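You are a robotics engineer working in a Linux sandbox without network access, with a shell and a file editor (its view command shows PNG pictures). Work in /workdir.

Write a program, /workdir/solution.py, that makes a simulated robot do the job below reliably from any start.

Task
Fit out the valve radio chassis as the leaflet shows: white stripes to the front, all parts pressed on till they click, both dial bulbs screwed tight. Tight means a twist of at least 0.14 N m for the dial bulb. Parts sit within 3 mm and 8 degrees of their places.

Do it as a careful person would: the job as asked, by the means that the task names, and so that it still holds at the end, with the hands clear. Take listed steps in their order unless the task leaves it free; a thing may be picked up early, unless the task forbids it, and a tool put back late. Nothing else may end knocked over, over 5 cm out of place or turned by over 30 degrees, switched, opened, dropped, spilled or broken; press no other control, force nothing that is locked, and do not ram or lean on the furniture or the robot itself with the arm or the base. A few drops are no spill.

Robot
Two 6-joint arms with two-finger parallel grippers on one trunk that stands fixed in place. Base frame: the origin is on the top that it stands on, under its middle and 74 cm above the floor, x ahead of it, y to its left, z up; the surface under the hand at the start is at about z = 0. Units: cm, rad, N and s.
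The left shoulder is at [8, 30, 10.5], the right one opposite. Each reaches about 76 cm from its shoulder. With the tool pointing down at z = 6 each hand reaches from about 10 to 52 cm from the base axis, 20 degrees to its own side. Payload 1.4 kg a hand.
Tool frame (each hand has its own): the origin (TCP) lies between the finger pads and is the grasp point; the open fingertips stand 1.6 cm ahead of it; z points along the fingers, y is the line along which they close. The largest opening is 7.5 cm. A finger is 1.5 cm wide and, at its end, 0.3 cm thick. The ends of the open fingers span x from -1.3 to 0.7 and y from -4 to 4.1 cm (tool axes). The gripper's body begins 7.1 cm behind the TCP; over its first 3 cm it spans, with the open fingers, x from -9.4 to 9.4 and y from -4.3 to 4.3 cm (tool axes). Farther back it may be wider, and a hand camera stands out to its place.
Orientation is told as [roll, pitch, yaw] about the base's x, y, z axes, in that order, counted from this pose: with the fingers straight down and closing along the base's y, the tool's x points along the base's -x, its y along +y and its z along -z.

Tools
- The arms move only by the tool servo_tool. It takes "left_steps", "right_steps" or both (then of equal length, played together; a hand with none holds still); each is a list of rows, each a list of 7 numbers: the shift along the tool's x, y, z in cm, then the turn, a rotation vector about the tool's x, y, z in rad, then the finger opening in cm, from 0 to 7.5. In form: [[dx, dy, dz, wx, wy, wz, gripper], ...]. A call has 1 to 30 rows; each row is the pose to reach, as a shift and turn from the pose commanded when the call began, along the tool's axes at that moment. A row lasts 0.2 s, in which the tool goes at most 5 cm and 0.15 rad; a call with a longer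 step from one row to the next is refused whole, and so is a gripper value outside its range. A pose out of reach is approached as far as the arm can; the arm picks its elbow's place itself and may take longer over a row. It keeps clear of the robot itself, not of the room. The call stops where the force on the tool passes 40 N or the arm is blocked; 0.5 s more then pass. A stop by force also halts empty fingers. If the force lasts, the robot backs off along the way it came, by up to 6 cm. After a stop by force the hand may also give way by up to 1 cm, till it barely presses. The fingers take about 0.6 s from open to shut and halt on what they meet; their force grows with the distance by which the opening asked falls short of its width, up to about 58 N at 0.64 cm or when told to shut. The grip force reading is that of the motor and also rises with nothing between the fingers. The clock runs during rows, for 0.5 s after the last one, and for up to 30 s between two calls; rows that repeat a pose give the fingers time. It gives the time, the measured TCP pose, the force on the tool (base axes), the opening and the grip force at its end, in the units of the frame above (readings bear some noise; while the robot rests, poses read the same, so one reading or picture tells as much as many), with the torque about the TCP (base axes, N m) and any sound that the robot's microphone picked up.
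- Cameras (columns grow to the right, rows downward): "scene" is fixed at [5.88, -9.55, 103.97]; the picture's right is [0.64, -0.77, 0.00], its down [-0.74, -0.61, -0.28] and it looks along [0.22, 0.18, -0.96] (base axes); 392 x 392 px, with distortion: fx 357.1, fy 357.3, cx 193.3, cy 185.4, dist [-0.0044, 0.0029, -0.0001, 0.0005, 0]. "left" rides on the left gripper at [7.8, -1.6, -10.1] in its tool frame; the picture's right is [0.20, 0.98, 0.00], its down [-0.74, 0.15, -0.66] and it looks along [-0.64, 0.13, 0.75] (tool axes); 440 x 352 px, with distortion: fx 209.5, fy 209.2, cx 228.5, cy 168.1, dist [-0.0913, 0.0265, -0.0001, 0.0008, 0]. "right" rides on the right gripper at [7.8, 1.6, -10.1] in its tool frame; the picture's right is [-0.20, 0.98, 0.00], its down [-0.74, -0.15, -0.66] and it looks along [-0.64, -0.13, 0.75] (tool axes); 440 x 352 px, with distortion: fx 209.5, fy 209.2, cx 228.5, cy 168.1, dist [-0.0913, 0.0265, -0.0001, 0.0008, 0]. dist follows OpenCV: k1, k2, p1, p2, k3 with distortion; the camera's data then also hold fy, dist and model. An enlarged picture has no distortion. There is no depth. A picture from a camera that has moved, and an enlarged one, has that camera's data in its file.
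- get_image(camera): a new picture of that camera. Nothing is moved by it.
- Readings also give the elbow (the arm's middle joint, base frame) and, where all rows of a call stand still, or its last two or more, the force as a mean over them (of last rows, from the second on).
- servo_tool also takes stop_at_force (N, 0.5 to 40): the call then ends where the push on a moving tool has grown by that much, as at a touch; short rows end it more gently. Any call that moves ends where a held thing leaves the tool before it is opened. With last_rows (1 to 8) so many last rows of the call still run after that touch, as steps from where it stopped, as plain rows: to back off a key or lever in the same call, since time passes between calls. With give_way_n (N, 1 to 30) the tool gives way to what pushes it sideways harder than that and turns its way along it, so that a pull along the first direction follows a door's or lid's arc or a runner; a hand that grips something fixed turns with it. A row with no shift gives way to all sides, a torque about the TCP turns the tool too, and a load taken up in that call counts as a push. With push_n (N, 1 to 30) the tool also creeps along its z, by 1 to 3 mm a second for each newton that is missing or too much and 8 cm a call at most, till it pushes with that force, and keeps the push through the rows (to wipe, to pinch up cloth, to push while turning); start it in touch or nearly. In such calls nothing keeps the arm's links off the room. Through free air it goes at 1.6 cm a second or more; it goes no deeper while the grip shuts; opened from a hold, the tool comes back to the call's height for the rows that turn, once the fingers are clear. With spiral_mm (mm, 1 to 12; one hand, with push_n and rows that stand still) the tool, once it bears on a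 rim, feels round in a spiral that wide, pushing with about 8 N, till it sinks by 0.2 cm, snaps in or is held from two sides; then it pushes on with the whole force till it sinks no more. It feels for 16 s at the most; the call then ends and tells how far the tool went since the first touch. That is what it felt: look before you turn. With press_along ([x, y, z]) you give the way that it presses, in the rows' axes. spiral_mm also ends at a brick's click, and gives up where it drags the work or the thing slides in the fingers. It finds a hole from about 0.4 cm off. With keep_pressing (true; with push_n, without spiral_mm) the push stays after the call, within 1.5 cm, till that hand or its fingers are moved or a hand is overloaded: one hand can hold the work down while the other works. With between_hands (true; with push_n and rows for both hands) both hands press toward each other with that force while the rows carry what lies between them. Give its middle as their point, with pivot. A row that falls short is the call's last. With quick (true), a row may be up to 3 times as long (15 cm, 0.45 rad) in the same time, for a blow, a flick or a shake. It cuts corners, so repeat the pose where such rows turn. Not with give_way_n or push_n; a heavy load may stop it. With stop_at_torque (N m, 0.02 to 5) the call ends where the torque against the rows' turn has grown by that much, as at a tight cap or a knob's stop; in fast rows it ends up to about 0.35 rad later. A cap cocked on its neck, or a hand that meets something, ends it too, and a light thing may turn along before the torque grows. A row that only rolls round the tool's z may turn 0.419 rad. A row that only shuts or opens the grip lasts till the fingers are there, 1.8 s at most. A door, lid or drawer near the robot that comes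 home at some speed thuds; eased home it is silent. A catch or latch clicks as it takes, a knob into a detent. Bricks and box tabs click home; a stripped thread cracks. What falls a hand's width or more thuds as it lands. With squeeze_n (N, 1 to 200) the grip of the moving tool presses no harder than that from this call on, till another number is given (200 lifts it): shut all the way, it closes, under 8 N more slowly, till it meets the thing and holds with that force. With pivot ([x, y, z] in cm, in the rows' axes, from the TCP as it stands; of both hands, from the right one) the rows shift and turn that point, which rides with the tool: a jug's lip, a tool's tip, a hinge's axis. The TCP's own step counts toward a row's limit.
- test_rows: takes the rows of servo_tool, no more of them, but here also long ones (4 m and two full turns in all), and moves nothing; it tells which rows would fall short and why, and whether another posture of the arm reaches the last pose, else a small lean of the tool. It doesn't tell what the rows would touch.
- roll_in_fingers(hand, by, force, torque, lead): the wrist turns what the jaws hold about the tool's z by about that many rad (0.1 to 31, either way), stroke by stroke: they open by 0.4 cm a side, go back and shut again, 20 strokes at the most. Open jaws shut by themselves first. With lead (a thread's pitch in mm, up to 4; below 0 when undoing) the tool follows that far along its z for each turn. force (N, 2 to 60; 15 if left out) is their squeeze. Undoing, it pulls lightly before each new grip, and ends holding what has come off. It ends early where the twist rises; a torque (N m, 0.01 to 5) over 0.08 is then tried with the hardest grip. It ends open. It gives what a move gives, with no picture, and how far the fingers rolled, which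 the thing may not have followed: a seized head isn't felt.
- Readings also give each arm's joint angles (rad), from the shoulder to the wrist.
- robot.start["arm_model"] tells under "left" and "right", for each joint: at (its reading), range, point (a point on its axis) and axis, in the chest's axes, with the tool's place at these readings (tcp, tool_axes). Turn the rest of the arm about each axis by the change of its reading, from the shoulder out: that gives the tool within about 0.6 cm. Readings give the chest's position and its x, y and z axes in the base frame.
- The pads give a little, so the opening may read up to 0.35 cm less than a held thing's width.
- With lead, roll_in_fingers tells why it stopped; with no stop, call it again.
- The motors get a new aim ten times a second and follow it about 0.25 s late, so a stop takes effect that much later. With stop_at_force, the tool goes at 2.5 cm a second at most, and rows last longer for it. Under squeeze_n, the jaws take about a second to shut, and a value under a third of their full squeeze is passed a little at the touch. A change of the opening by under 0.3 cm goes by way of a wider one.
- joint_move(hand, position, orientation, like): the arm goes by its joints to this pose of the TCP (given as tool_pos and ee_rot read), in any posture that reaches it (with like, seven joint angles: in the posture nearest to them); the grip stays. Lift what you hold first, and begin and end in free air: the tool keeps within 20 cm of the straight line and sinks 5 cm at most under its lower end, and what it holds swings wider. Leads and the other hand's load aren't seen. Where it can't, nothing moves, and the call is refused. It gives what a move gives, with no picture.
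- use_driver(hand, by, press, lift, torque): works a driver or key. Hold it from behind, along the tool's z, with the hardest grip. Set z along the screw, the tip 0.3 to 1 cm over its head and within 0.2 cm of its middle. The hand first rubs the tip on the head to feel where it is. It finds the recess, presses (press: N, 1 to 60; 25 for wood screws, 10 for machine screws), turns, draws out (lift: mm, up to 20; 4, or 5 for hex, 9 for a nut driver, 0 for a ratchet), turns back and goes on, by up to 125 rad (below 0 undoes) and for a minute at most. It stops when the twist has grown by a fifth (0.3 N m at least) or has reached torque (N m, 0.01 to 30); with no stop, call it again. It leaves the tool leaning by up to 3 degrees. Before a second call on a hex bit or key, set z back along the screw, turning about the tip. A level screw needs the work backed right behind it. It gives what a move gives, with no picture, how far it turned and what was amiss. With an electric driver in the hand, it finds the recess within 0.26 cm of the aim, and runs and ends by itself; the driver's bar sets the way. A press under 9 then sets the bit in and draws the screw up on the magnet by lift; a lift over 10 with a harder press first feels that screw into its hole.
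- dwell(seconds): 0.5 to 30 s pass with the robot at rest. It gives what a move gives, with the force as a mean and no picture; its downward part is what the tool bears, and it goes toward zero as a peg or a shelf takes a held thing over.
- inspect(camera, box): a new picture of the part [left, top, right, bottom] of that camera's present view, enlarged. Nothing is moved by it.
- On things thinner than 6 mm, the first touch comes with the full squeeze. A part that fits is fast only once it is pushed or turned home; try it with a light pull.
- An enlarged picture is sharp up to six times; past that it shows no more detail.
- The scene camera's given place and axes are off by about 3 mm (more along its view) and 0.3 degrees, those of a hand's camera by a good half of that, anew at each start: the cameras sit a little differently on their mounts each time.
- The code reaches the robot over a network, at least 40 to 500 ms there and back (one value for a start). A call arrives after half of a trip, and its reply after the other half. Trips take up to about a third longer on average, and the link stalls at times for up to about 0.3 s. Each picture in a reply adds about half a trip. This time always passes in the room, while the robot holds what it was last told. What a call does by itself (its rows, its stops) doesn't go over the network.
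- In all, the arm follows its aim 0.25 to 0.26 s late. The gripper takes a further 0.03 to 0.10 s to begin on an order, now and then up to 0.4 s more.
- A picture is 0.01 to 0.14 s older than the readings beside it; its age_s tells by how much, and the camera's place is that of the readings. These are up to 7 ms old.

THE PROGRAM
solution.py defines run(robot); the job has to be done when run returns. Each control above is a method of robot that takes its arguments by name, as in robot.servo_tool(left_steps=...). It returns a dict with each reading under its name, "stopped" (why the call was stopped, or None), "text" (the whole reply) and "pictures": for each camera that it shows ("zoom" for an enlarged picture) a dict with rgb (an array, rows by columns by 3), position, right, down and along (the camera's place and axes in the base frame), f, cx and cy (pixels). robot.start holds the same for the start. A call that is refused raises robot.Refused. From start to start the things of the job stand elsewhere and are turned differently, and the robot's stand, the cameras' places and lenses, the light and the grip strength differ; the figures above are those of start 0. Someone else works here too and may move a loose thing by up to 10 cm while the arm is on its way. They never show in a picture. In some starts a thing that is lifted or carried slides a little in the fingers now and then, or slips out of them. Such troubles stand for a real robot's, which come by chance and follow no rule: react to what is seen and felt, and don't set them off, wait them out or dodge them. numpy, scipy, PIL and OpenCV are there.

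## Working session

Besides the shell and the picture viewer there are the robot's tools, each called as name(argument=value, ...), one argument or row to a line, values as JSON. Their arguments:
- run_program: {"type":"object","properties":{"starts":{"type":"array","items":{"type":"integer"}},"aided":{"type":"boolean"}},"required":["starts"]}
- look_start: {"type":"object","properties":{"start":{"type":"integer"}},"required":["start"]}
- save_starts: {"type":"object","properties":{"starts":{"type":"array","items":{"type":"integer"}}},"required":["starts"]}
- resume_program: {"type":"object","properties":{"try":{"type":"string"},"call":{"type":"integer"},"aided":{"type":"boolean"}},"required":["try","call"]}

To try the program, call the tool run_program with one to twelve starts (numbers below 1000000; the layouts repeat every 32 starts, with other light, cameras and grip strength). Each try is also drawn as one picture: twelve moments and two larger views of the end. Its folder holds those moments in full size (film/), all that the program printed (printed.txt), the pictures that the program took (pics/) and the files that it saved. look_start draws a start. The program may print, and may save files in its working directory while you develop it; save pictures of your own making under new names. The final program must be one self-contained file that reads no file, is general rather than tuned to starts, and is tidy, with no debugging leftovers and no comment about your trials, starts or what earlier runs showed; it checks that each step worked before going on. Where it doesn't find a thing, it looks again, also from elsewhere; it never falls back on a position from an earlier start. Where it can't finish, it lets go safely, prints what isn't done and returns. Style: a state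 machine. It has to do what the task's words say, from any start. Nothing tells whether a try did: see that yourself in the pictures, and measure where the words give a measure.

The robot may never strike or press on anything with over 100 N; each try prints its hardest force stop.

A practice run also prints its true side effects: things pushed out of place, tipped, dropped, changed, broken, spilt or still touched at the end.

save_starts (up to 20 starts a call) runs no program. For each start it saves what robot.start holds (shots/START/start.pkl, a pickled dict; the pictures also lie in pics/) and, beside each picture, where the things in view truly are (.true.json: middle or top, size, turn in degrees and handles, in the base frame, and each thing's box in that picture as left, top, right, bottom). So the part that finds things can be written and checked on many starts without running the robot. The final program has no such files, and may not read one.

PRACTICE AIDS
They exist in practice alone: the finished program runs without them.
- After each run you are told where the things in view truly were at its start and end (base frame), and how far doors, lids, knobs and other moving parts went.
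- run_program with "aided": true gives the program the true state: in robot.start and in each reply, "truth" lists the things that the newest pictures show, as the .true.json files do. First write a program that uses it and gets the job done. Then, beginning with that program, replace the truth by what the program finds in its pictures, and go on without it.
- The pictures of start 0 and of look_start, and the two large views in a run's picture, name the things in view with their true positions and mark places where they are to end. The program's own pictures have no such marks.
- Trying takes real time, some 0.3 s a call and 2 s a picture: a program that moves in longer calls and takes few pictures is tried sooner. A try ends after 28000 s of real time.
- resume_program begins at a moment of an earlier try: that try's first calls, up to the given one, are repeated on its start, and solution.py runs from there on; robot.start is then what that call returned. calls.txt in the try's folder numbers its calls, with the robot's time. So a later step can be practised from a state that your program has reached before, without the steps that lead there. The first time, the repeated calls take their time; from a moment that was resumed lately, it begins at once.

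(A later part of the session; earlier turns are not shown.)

```bash
cd /workdir && wc -l src/*.py exp/*.py && cat src/a_geom.py src/b_vision.py
```

```text
  137 src/a_geom.py
  333 src/b_vision.py
  126 src/c_models.py
  269 src/d_arm.py
   76 src/e_paths.py
   48 src/x_exp.py
   33 exp/chassis_model.py
   30 exp/e1.py
   21 exp/e2.py
   40 exp/e3.py
   16 exp/e4.py
  141 exp/e5.py
   27 exp/e6.py
   28 exp/fake.py
  122 exp/h5.py
   47 exp/part_models.py
   22 exp/t1.py
   17 exp/t10.py
   12 exp/t11.py
   13 exp/t12.py
   11 exp/t2.py
    7 exp/t3.py
   22 exp/t4.py
   16 exp/t5.py
   30 exp/t6.py
   22 exp/t7.py
   13 exp/t8.py
    8 exp/t9.py
 1687 total
import numpy as np
import cv2
from scipy.sparse.csgraph import dijkstra
from scipy.spatial import ConvexHull
from scipy.spatial.transform import Rotation

EX, EY, EZ = np.eye(3)
TOOL_DOWN = np.diag([-1.0, 1.0, -1.0])


def unit(v):
    return v / np.maximum(np.linalg.norm(v, axis=-1, keepdims=True), 1e-12)


def wrap(a):
    return (a + np.pi) % (2 * np.pi) - np.pi


def rot(v):
    return Rotation.from_rotvec(np.array(v, float)).as_matrix()


def rotvec(R):
    return Rotation.from_matrix(R).as_rotvec()


def rot_z(a):
    return rot(np.multiply.outer(a, EZ))


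def rot_y(a):
    return rot(np.multiply.outer(a, EY))


def pose(R=np.eye(3), p=(0, 0, 0)):
    R, p = np.asarray(R, float), np.asarray(p, float)
    T = np.zeros(np.broadcast_shapes(R.shape[:-2], p.shape[:-1]) + (4, 4))
    T[..., :3, :3], T[..., :3, 3], T[..., 3, 3] = R, p, 1
    return T


def inv(T):
    R = np.swapaxes(T[..., :3, :3], -1, -2)
    return pose(R, -(R @ T[..., :3, 3:])[..., 0])


def apply(T, points):
    return np.asarray(points, float) @ np.swapaxes(T[..., :3, :3], -1, -2) + (T[..., None, :3, 3] if T.ndim > 2 else T[:3, 3])


def shifted(T, d):
    return pose(T[..., :3, :3], T[..., :3, 3] + d)


def blend(A, B, s):
    s = np.asarray(s, float)[..., None]
    return pose(rot(s * rotvec(B[:3, :3] @ A[:3, :3].T)) @ A[:3, :3], A[:3, 3] + s * (B[:3, 3] - A[:3, 3]))


def apart(A, B):
    """Distance and angle between two poses."""
    return np.linalg.norm(A[:3, 3] - B[:3, 3]), np.linalg.norm(rotvec(A[:3, :3] @ B[:3, :3].T))


# ---------------------------------------------------------------- arm kinematics
# Joints are counted alike for both arms: swing, shoulder, elbow, wrist pitch, wrist yaw, roll.
SHOULDER_OUT, SHOULDER_Z, UPPER_ARM, FOREARM, FOREARM_BEND = 2.0, 10.5, 26.4, 25.224, 0.2402
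WRIST_LINK, HAND_LENGTH, HAND_OFFSET = 7.406, 16.625, 4.40
JOINT_LOW = np.array([-2.58, -1.536, 0.035, -1.536, -1.536, -2.059])
JOINT_HIGH = np.array([2.58, 2.059, 3.054, 1.536, 1.536, 2.059])
ARM_BASE = {"left": np.array([6.0, 30.0, 0.0]), "right": np.array([6.0, -30.0, 0.0])}


def joints_from_reading(side, angles):
    s = -1.0 if side == "left" else 1.0
    return np.array([s * angles[0], angles[1], angles[3], angles[4], s * (angles[5] - np.pi / 2), s * angles[6]])


def arm_chain(side, q):
    """Tool pose, and a point and the axis of every joint, for joint angles of any leading shape."""
    q = np.asarray(q, float)
    c, s = np.cos(q[..., :1]), np.sin(q[..., :1])
    out, across = c * EX + s * EY, c * EY - s * EX

    def in_plane(a):
        return np.sin(a) * out + np.cos(a) * EZ

    pitch = np.cumsum(q[..., 1:4], axis=-1)
    shoulder = ARM_BASE[side] + SHOULDER_OUT * out + SHOULDER_Z * EZ
    elbow = shoulder + UPPER_ARM * in_plane(pitch[..., :1])
    wrist = elbow + FOREARM * in_plane(pitch[..., 1:2] - FOREARM_BEND)
    ahead, under = in_plane(pitch[..., 2:]), in_plane(pitch[..., 2:] + np.pi / 2)
    centre = wrist + WRIST_LINK * ahead
    z = np.cos(q[..., 4:5]) * ahead + np.sin(q[..., 4:5]) * np.cross(under, ahead)
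    x = np.cos(q[..., 5:]) * under + np.sin(q[..., 5:]) * np.cross(z, under)
    T = pose(np.stack([x, np.cross(z, x), z], -1), centre + HAND_LENGTH * z + HAND_OFFSET * x)
    zero = np.zeros_like(out)
    return (T, np.stack([zero + ARM_BASE[side], shoulder, elbow, wrist, centre, centre], -2),
            np.stack([zero + EZ, across, across, across, under, z], -2))


def forward(side, q):
    return arm_chain(side, q)[0]


def inverse(side, T):
    """Joint angles for tool poses, and how far the arm is from stretched or folded (below 0: out of reach)."""
    x, z = T[..., :3, 0], T[..., :3, 2]
    centre = T[..., :3, 3] - HAND_LENGTH * z - HAND_OFFSET * x - ARM_BASE[side]
    swing = np.arctan2(centre[..., 1], centre[..., 0])
    c, s = np.cos(swing)[..., None], np.sin(swing)[..., None]
    out, across = c * EX + s * EY, c * EY - s * EX
    pitch = np.arctan2((z * out).sum(-1), z[..., 2]) % (2 * np.pi)
    yaw = -np.arcsin(np.clip((z * across).sum(-1), -1, 1))
    under = np.cos(pitch)[..., None] * out - np.sin(pitch)[..., None] * EZ
    roll = np.arctan2((x * np.cross(z, under)).sum(-1), (x * under).sum(-1))
    radius = np.hypot(centre[..., 0], centre[..., 1])
    r = radius - SHOULDER_OUT - WRIST_LINK * np.sin(pitch)
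    h = centre[..., 2] - SHOULDER_Z - WRIST_LINK * np.cos(pitch)
    cosine = (r * r + h * h - UPPER_ARM ** 2 - FOREARM ** 2) / (2 * UPPER_ARM * FOREARM)
    bend = np.arccos(np.clip(cosine, -1, 1))
    shoulder = np.arctan2(r, h) - np.arctan2(FOREARM * np.sin(bend), UPPER_ARM + FOREARM * np.cos(bend))
    elbow = bend + FOREARM_BEND
    q = np.stack([swing, shoulder, elbow, pitch - shoulder - elbow, yaw, roll], -1)
    return q, np.minimum(bend - 0.25, (radius - 5.0) / 20)


def jacobian(side, q, point=None):
    """Shift (cm) of a point on the tool and turn (rad) of the tool, in base axes, for each joint."""
    T, points, axes = arm_chain(side, q)
    point = T[:3, 3] if point is None else point
    return np.vstack([np.cross(axes, point - points).T, axes.T])


def pose_from_reading(side, reply):
    R = Rotation.from_euler("xyz", reply[side + "_ee_rot"]).as_matrix() @ TOOL_DOWN
    return pose(R, reply[side + "_tool_pos"])


# ---------------------------------------------------------------- shapes
def tone(colour, against=None):
    """The way in colour space in which a face stands out from its neighbour or from any background."""
    if colour is None:
        return np.zeros(3)
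    colour = np.array(colour, float)
    if against is not None:
        step = colour - against
    else:
        step = colour - colour.mean() + 0.3 * (colour.mean() - 115)
    return unit(step) if np.linalg.norm(step) > 12 else np.zeros(3)


def hull_planes(points):
    return np.unique(ConvexHull(points).equations.round(5), axis=0)


class Solids:
    """Convex bodies, each given by its planes, that hide things from a camera."""

    def __init__(self, bodies=()):
        self.bodies = list(bodies)
        self.planes = np.vstack(self.bodies) if self.bodies else np.zeros((0, 4))
        self.starts = np.cumsum([0] + [len(b) for b in self.bodies[:-1]])

    def at(self, T):
        back = inv(T)
        return Solids([b @ back for b in self.bodies])

    def __add__(self, other):
        return Solids(self.bodies + other.bodies)

    def hide(self, eye, points):
        if not self.bodies or not len(points):
            return np.zeros(len(points), bool)
        rays = points - eye
        height = self.planes[:, :3] @ eye + self.planes[:, 3]
        slope = rays @ self.planes[:, :3].T
        slope[np.abs(slope) < 1e-9] = 1e-9
        t = -height / slope
        enter = np.maximum.reduceat(np.where(slope < 0, t, 0.0), self.starts, axis=1)
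        leave = np.minimum.reduceat(np.where(slope > 0, t, 1.0), self.starts, axis=1)
        return ((leave - enter) * np.linalg.norm(rays, axis=1)[:, None] > 0.03).any(1)


class Shape:
    """The edges by which a thing is recognised. Each lies between two faces, the first on its left."""

    def __init__(self):
        self.blocks, self.bodies = [], []

    def add(self, a, b, first, second, colours, sharp, weight=1.0):
        both = colours[0] is not None and colours[1] is not None
        fields = (a, b, first, second, tone(colours[0]), -tone(colours[1]),
                  tone(colours[0], colours[1]) if both else tone(colours[0]) - tone(colours[1]), [float(sharp), weight])
        count = len(np.atleast_2d(a))
        self.blocks.append(np.hstack([np.broadcast_to(f, (count, np.shape(f)[-1])) for f in fields]))

    def patch(self, corners, colour, ground, weight=1.0, sides=None):
        """A flat mark; its corners run anticlockwise as seen from outside."""
        corners = np.array(corners, float)
        normal = unit(np.cross(corners[1] - corners[0], corners[2] - corners[1]))
        sides = slice(None) if sides is None else list(sides)
        self.add(corners[sides], np.roll(corners, -1, 0)[sides], normal, normal, (colour, ground), True, weight)

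    def label(self, x, y, z, length, width, colour, ground, weight=1.0):
        self.patch([(x + i * length / 2, y + j * width / 2, z) for i, j in ((-1, -1), (1, -1), (1, 1), (-1, 1))],
                   colour, ground, weight)

    def disc(self, x, y, z, radius, colour, ground, weight=1.0):
        a = np.arange(16) * np.pi / 8
        radius = radius * 1.013
        self.patch(np.stack([x + radius * np.cos(a), y + radius * np.sin(a), z + 0 * a], 1), colour, ground, weight)

    def lathe(self, x, y, profile, weight=1.0, sides=32, solid=True):
        """A round body. Profile rows, from below: radius, height, colour from there on, and whether it is a rim."""
        a = np.arange(sides) * 2 * np.pi / sides
        out = np.stack([np.cos(a), np.sin(a), 0 * a], 1)
        facing = unit(out + np.roll(out, -1, 0))
        rings = [np.array([x, y, z]) + r * out for r, z, _, _ in profile]
        normals = [-EZ + 0 * out]
        for (r0, z0, _, _), (r1, z1, _, _) in zip(profile, profile[1:]):
            normals.append(unit((z1 - z0) * facing + (r0 - r1) * EZ))
        normals.append(EZ + 0 * out)
        for k, (r, z, colour, rim) in enumerate(profile):
            if rim is not None and r > 0:
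                self.add(rings[k], np.roll(rings[k], -1, 0), normals[k + 1], normals[k],
                         (colour, profile[max(k - 1, 0)][2]), rim, weight)
            if k + 1 < len(profile) and profile[k + 1][1] > z + 1e-3:
                self.add(rings[k], rings[k + 1], np.roll(normals[k + 1], 1, 0), normals[k + 1], (colour, colour), False, weight)
                if solid:
                    corners = [np.array([x, y, h]) + max(s - 0.03, 0.01) * out[::sides // 8]
                               for s, h in ((r, z), profile[k + 1][:2])]
                    self.bodies.append(hull_planes(np.vstack(corners)))

    def box(self, low, high, colour, weight=1.0, foot=True):
        ends = np.array([low, high], float)
        for axis in range(3):
            i, j = (axis + 1) % 3, (axis + 2) % 3
            for u, v in ((0, 0), (0, 1), (1, 0), (1, 1)):
                a, b = ends.copy()
                a[i] = b[i] = ends[u, i]
                a[j] = b[j] = ends[v, j]
                faces = [(2 * u - 1) * np.eye(3)[i], (2 * v - 1) * np.eye(3)[j]]
                if foot or b[2] > low[2]:
                    self.add(a, b, *faces[::-1 if u == v else 1], (colour, colour), True, weight)
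        self.bodies.append(box_planes(ends[0] + 0.02, ends[1] - 0.02))

    def done(self):
        self.edges, self.solids = np.vstack(self.blocks), Solids(self.bodies)
        return self

    def outline(self, view, T, blockers, count):
        """About so many visible points on the edges: edge numbers, places along them, tones and weights."""
        eye = apply(inv(T), view.camera[:3, 3])
        e = self.edges
        towards = unit(eye - e[:, 0:3])
        first, second = (towards * e[:, 6:9]).sum(1), (towards * e[:, 9:12]).sum(1)
        crease = (first > 0.08) & (second > 0.08) & (e[:, 21] > 0)
        index = np.flatnonzero(crease | (first * second < 0))
        (a, depth_a), (b, depth_b) = view.project(apply(T, e[index, 0:3])), view.project(apply(T, e[index, 3:6]))
        near = (np.minimum(depth_a, depth_b) > 1.5) & (np.maximum(a, b) > 0).all(1) & (np.minimum(a, b) < view.size).all(1)
        index, length = index[near], np.minimum(np.linalg.norm(a - b, axis=1), 400)[near]
        length = length * np.minimum(e[index, 22], 1.0)
        reach = np.cumsum(length)
        marks = np.arange(0.5, reach[-1], max(reach[-1] / count, 1.5)) if len(reach) else np.zeros(0)
        slot = np.searchsorted(reach, marks)
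        index, along = index[slot], 1 - (reach[slot] - marks) / length[slot]
        local = self.points(index, along)[0]
        points = apply(T, local)
        pixels, depth = view.project(points)
        seen = (depth > 1.5) & (pixels > 4).all(1) & (pixels < view.size - 5).all(1)
        seen[seen] = ~self.solids.hide(eye, local[seen])
        seen[seen] = ~(view.blockers + blockers).hide(view.camera[:3, 3], points[seen])
        index, along = index[seen], along[seen]
        tones = np.where(crease[index, None], e[index, 18:21], np.where(first[index, None] > 0, e[index, 12:15], e[index, 15:18]))
        return index, along, tones, np.maximum(e[index, 22], 1.0)

    def points(self, index, along):
        a, b = self.edges[index, 0:3], self.edges[index, 3:6]
        return a + along[:, None] * (b - a), unit(b - a)


def box_planes(low, high):
    return np.vstack([np.c_[np.eye(3), -np.array(high, float)], np.c_[-np.eye(3), np.array(low, float)]])


# ---------------------------------------------------------------- pictures
def sample(image, pixels):
    pixels = np.asarray(pixels, np.float32)
    return cv2.remap(image, pixels[..., 0], pixels[..., 1], cv2.INTER_LINEAR, borderMode=cv2.BORDER_REPLICATE)


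class View:
    """A picture with its lens, the place of its camera and what is known to block its sight."""

    def __init__(self, picture, camera=None, blockers=Solids()):
        self.rgb = np.asarray(picture["rgb"], np.uint8)
        self.size = np.array(self.rgb.shape[1::-1])
        self.focal = np.array([picture["f"], picture.get("fy", picture["f"])])
        self.centre = np.array([picture["cx"], picture["cy"]]) - 0.5
        self.dist = np.array(picture.get("dist", np.zeros(5)), float)
        if camera is None:
            u, _, v = np.linalg.svd(np.array([picture["right"], picture["down"], picture["along"]]).T)
            camera = pose(u @ v, picture["position"])
        self.camera, self.blockers = camera, blockers
        self.slopes = self.maps = None

    def project(self, points):
        local = (points - self.camera[:3, 3]) @ self.camera[:3, :3]
        flat = local[..., :2] / np.maximum(local[..., 2:], 0.1)
        if self.dist.any():
            k1, k2, p1, p2, k3 = self.dist
            x, y = flat[..., :1], flat[..., 1:]
            r2 = np.minimum(x * x + y * y, 3.0)
            flat = flat * (1 + r2 * (k1 + r2 * (k2 + r2 * k3))) + np.concatenate(
                [2 * p1 * x * y + p2 * (r2 + 2 * x * x), p1 * (r2 + 2 * y * y) + 2 * p2 * x * y], -1)
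        return flat * self.focal + self.centre, local[..., 2]

    def rays(self, pixels):
        flat = (np.array(pixels, float).reshape(-1, 2) - self.centre) / self.focal
        if self.dist.any():
            flat = cv2.undistortPoints(flat[:, None], np.eye(3), self.dist)[:, 0]
        return unit(np.c_[flat, np.ones(len(flat))]) @ self.camera[:3, :3].T

    def on_level(self, pixels, z):
        rays, eye = self.rays(pixels), self.camera[:3, 3]
        return eye + rays * ((z - eye[2]) / np.minimum(rays[:, 2], -0.02))[:, None]

    def gradients(self):
        if self.slopes is None:
            smooth = cv2.GaussianBlur(self.rgb.astype(np.float32), (0, 0), 0.7)
            self.slopes = [cv2.Sobel(smooth, cv2.CV_32F, i, 1 - i, scale=1 / 8) for i in (1, 0)]
        return self.slopes

    def edge_maps(self):
        """How much each pixel looks like an edge, for eight directions."""
        if self.maps is None:
            gx, gy = self.gradients()
            xx, yy, xy = (gx * gx).sum(2), (gy * gy).sum(2), (gx * gy).sum(2)
            a = np.arange(8, dtype=np.float32)[:, None, None] * np.float32(np.pi / 8)
            c, s = np.cos(a), np.sin(a)
            strength = np.sqrt(np.maximum(c * c * xx + 2 * c * s * xy + s * s * yy, 0))
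            strength = np.maximum(strength - 1.5 * np.roll(strength, 4, 0) - 1.0, 0)
            self.maps = strength / (strength + 6)
        return self.maps

    def normals(self, points, tangents):
        """Pixels of edge points and the directions across the edges, towards their first faces."""
        pixels = self.project(points)[0]
        along = unit(self.project(points + 0.01 * tangents)[0] - pixels)
        return pixels, np.stack([along[:, 1], -along[:, 0]], 1)

    def nearest_edges(self, pixels, normals, tones, reach):
        """How far across each point the likeliest edge lies, and how clear it is (0 to 1)."""
        steps = np.arange(-int(reach) - 1, int(reach) + 2)
        where = pixels[:, None] + steps[None, :, None] * normals[:, None]
        gx, gy = (sample(g, where) for g in self.gradients())
        nx, ny = normals[:, None, :1], normals[:, None, 1:]
        across, lengthwise = gx * nx + gy * ny, gx * ny - gy * nx
        size = np.linalg.norm(across, axis=2)
        toned = np.linalg.norm(tones, axis=1)[:, None] > 0.1
        strength = np.where(toned, 0.3 * size + 0.7 * (across * unit(tones)[:, None]).sum(2), size)
        clear = np.maximum(strength - 0.8 * np.linalg.norm(lengthwise, axis=2) - 0.7, 0)
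        clear = (clear / (clear + 5))[:, 1:-1]
        before, here, after = strength[:, :-2], strength[:, 1:-1], strength[:, 2:]
        clear = clear * ((here >= before) & (here > after))
        best = np.argmax(clear * np.exp(-0.5 * (steps[1:-1] / (0.9 * reach)) ** 2), axis=1)
        pick = (np.arange(len(best)), best)
        bulge = np.maximum(2 * here[pick] - before[pick] - after[pick], 1e-6)
        return steps[1:-1][best] + np.clip((after[pick] - before[pick]) / (2 * bulge), -0.5, 0.5), clear[pick]


# ---------------------------------------------------------------- fitting shapes to pictures
def nudged(T, step):
    return pose(rot(step[3:]) @ T[:3, :3], T[:3, 3] + step[:3])


def difference(T, T0):
    return np.r_[T[:3, 3] - T0[:3, 3], rotvec(T[:3, :3] @ T0[:3, :3].T)]


def spread(shift, turn, axes=np.eye(3)):
    """The covariance of a pose whose shifts and turns along these axes have these standard deviations."""
    basis = np.kron(np.eye(2), axes)
    return basis @ np.diag(np.r_[np.ones(3) * shift, np.ones(3) * turn] ** 2) @ basis.T


def lever(arm):
    """How a pose error about one point reads at a point so far away."""
    L = np.eye(6)
    L[:3, 3:] = np.cross(arm, np.eye(3))
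    return L


class Fit:
    def __init__(self, T, information=np.zeros((6, 6)), score=0.0, count=0, surprise=0.0):
        self.T, self.information, self.score, self.count, self.surprise = T, information, score, count, surprise


def fit_shape(shape, T, views, prior, reaches=(8, 5, 3, 2), blockers=Solids(), mean=None, count=500):
    """Draws a shape's edges onto those of the pictures. The score tells what share of them was found."""
    mean = T if mean is None else mean
    stiffness = np.linalg.inv(prior)
    for reach in reaches:
        found, total, seen = [], 0.0, 0
        for view in views:
            index, along, tones, weights = shape.outline(view, T, blockers, count)
            if len(index):
                local, tangents = shape.points(index, along)
                pixels, normals = view.normals(apply(T, local), tangents @ T[:3, :3].T)
                offsets, clear = view.nearest_edges(pixels, normals, tones, reach)
                found.append((view, local, pixels + offsets[:, None] * normals, normals, clear * weights))
                total, seen = total + weights.sum(), seen + len(index)
        if seen < 12:
            return Fit(T)
        for width in (max(0.6 * reach, 0.8), max(0.35 * reach, 0.6), max(0.2 * reach, 0.5)):
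            information, pull, score = np.zeros((6, 6)), np.zeros(6), 0.0
            for view, local, targets, normals, weights in found:
                points = apply(T, local)
                pixels = view.project(points)[0]
                slope = ((view.project(points + 0.001 * np.eye(3)[:, None])[0] - pixels) * normals).sum(2).T * 1000
                rows = np.hstack([slope, np.cross(points - T[:3, 3], slope)])
                gaps = ((targets - pixels) * normals).sum(1)
                trust = weights / (1 + (gaps / width) ** 2) ** 2 / (6 * width ** 2)
                information += rows.T @ (rows * trust[:, None])
                pull += rows.T @ (trust * gaps)
                score += (weights * np.exp(-0.5 * (gaps / 0.9) ** 2)).sum()
            T = nudged(T, np.linalg.solve(information + stiffness, pull - stiffness @ difference(T, mean)))
    off = difference(T, mean)
    return Fit(T, information, score / total, seen, float(np.sqrt(off @ stiffness @ off)))


def best_shifts(shape, T, view, reach, blockers=Solids(), count=300, keep=1):
    """The shifts in the picture, up to so many pixels, at which the shape's outline meets the most edges."""
    index, along, _, weights = shape.outline(view, T, blockers, count)
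    if len(index) < 12:
        return []
    local, tangents = shape.points(index, along)
    pixels, normals = view.normals(apply(T, local), tangents @ T[:3, :3].T)
    direction = np.rint(np.arctan2(normals[:, 1], normals[:, 0]) * 8 / np.pi).astype(int) % 8
    maps, reach = view.edge_maps(), int(reach)
    total = np.zeros((2 * reach + 1, 2 * reach + 1), np.float32)
    for d, (x, y), weight in zip(direction, np.rint(pixels).astype(int), weights):
        x0, y0 = max(x - reach, 0), max(y - reach, 0)
        window = maps[d, y0:y + reach + 1, x0:x + reach + 1]
        top, left = y0 - y + reach, x0 - x + reach
        total[top:top + window.shape[0], left:left + window.shape[1]] += weight * window
    total = cv2.GaussianBlur(total / np.float32(weights.sum()), (0, 0), 1.0)
    ys, xs = np.nonzero(total >= cv2.dilate(total, np.ones((7, 7))))
    order = np.argsort(-total[ys, xs])[:keep]
    middle = pixels.mean(0)
    return [(float(total[y, x]), middle, middle + (x - reach, y - reach)) for y, x in zip(ys[order], xs[order])]


def search_shape(shape, guesses, view, prior, reach, blockers=Solids(), mean=None, level=None, tries=3, count=500):
    """Fits a shape from the best of many guesses, each slid over the picture (on a level, if one is given)."""
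    starts = []
    eye = view.camera[:3, 3]
    for T in guesses:
        for value, old, new in best_shifts(shape, T, view, reach, blockers, keep=2):
            if level is None:
                a, b = view.rays([old, new])
                turn = rot(np.cross(a, b))
                starts.append((value, pose(turn, eye - turn @ eye) @ T))
            else:
                a, b = view.on_level([old, new], level)
                starts.append((value, shifted(T, b - a)))
    starts.sort(key=lambda s: -s[0])
    fits = [fit_shape(shape, T, [view], prior, (6, 4, 3, 2), blockers, mean, count) for _, T in starts[:tries]]
    return max(fits, key=lambda f: f.score, default=Fit(guesses[0]))
```

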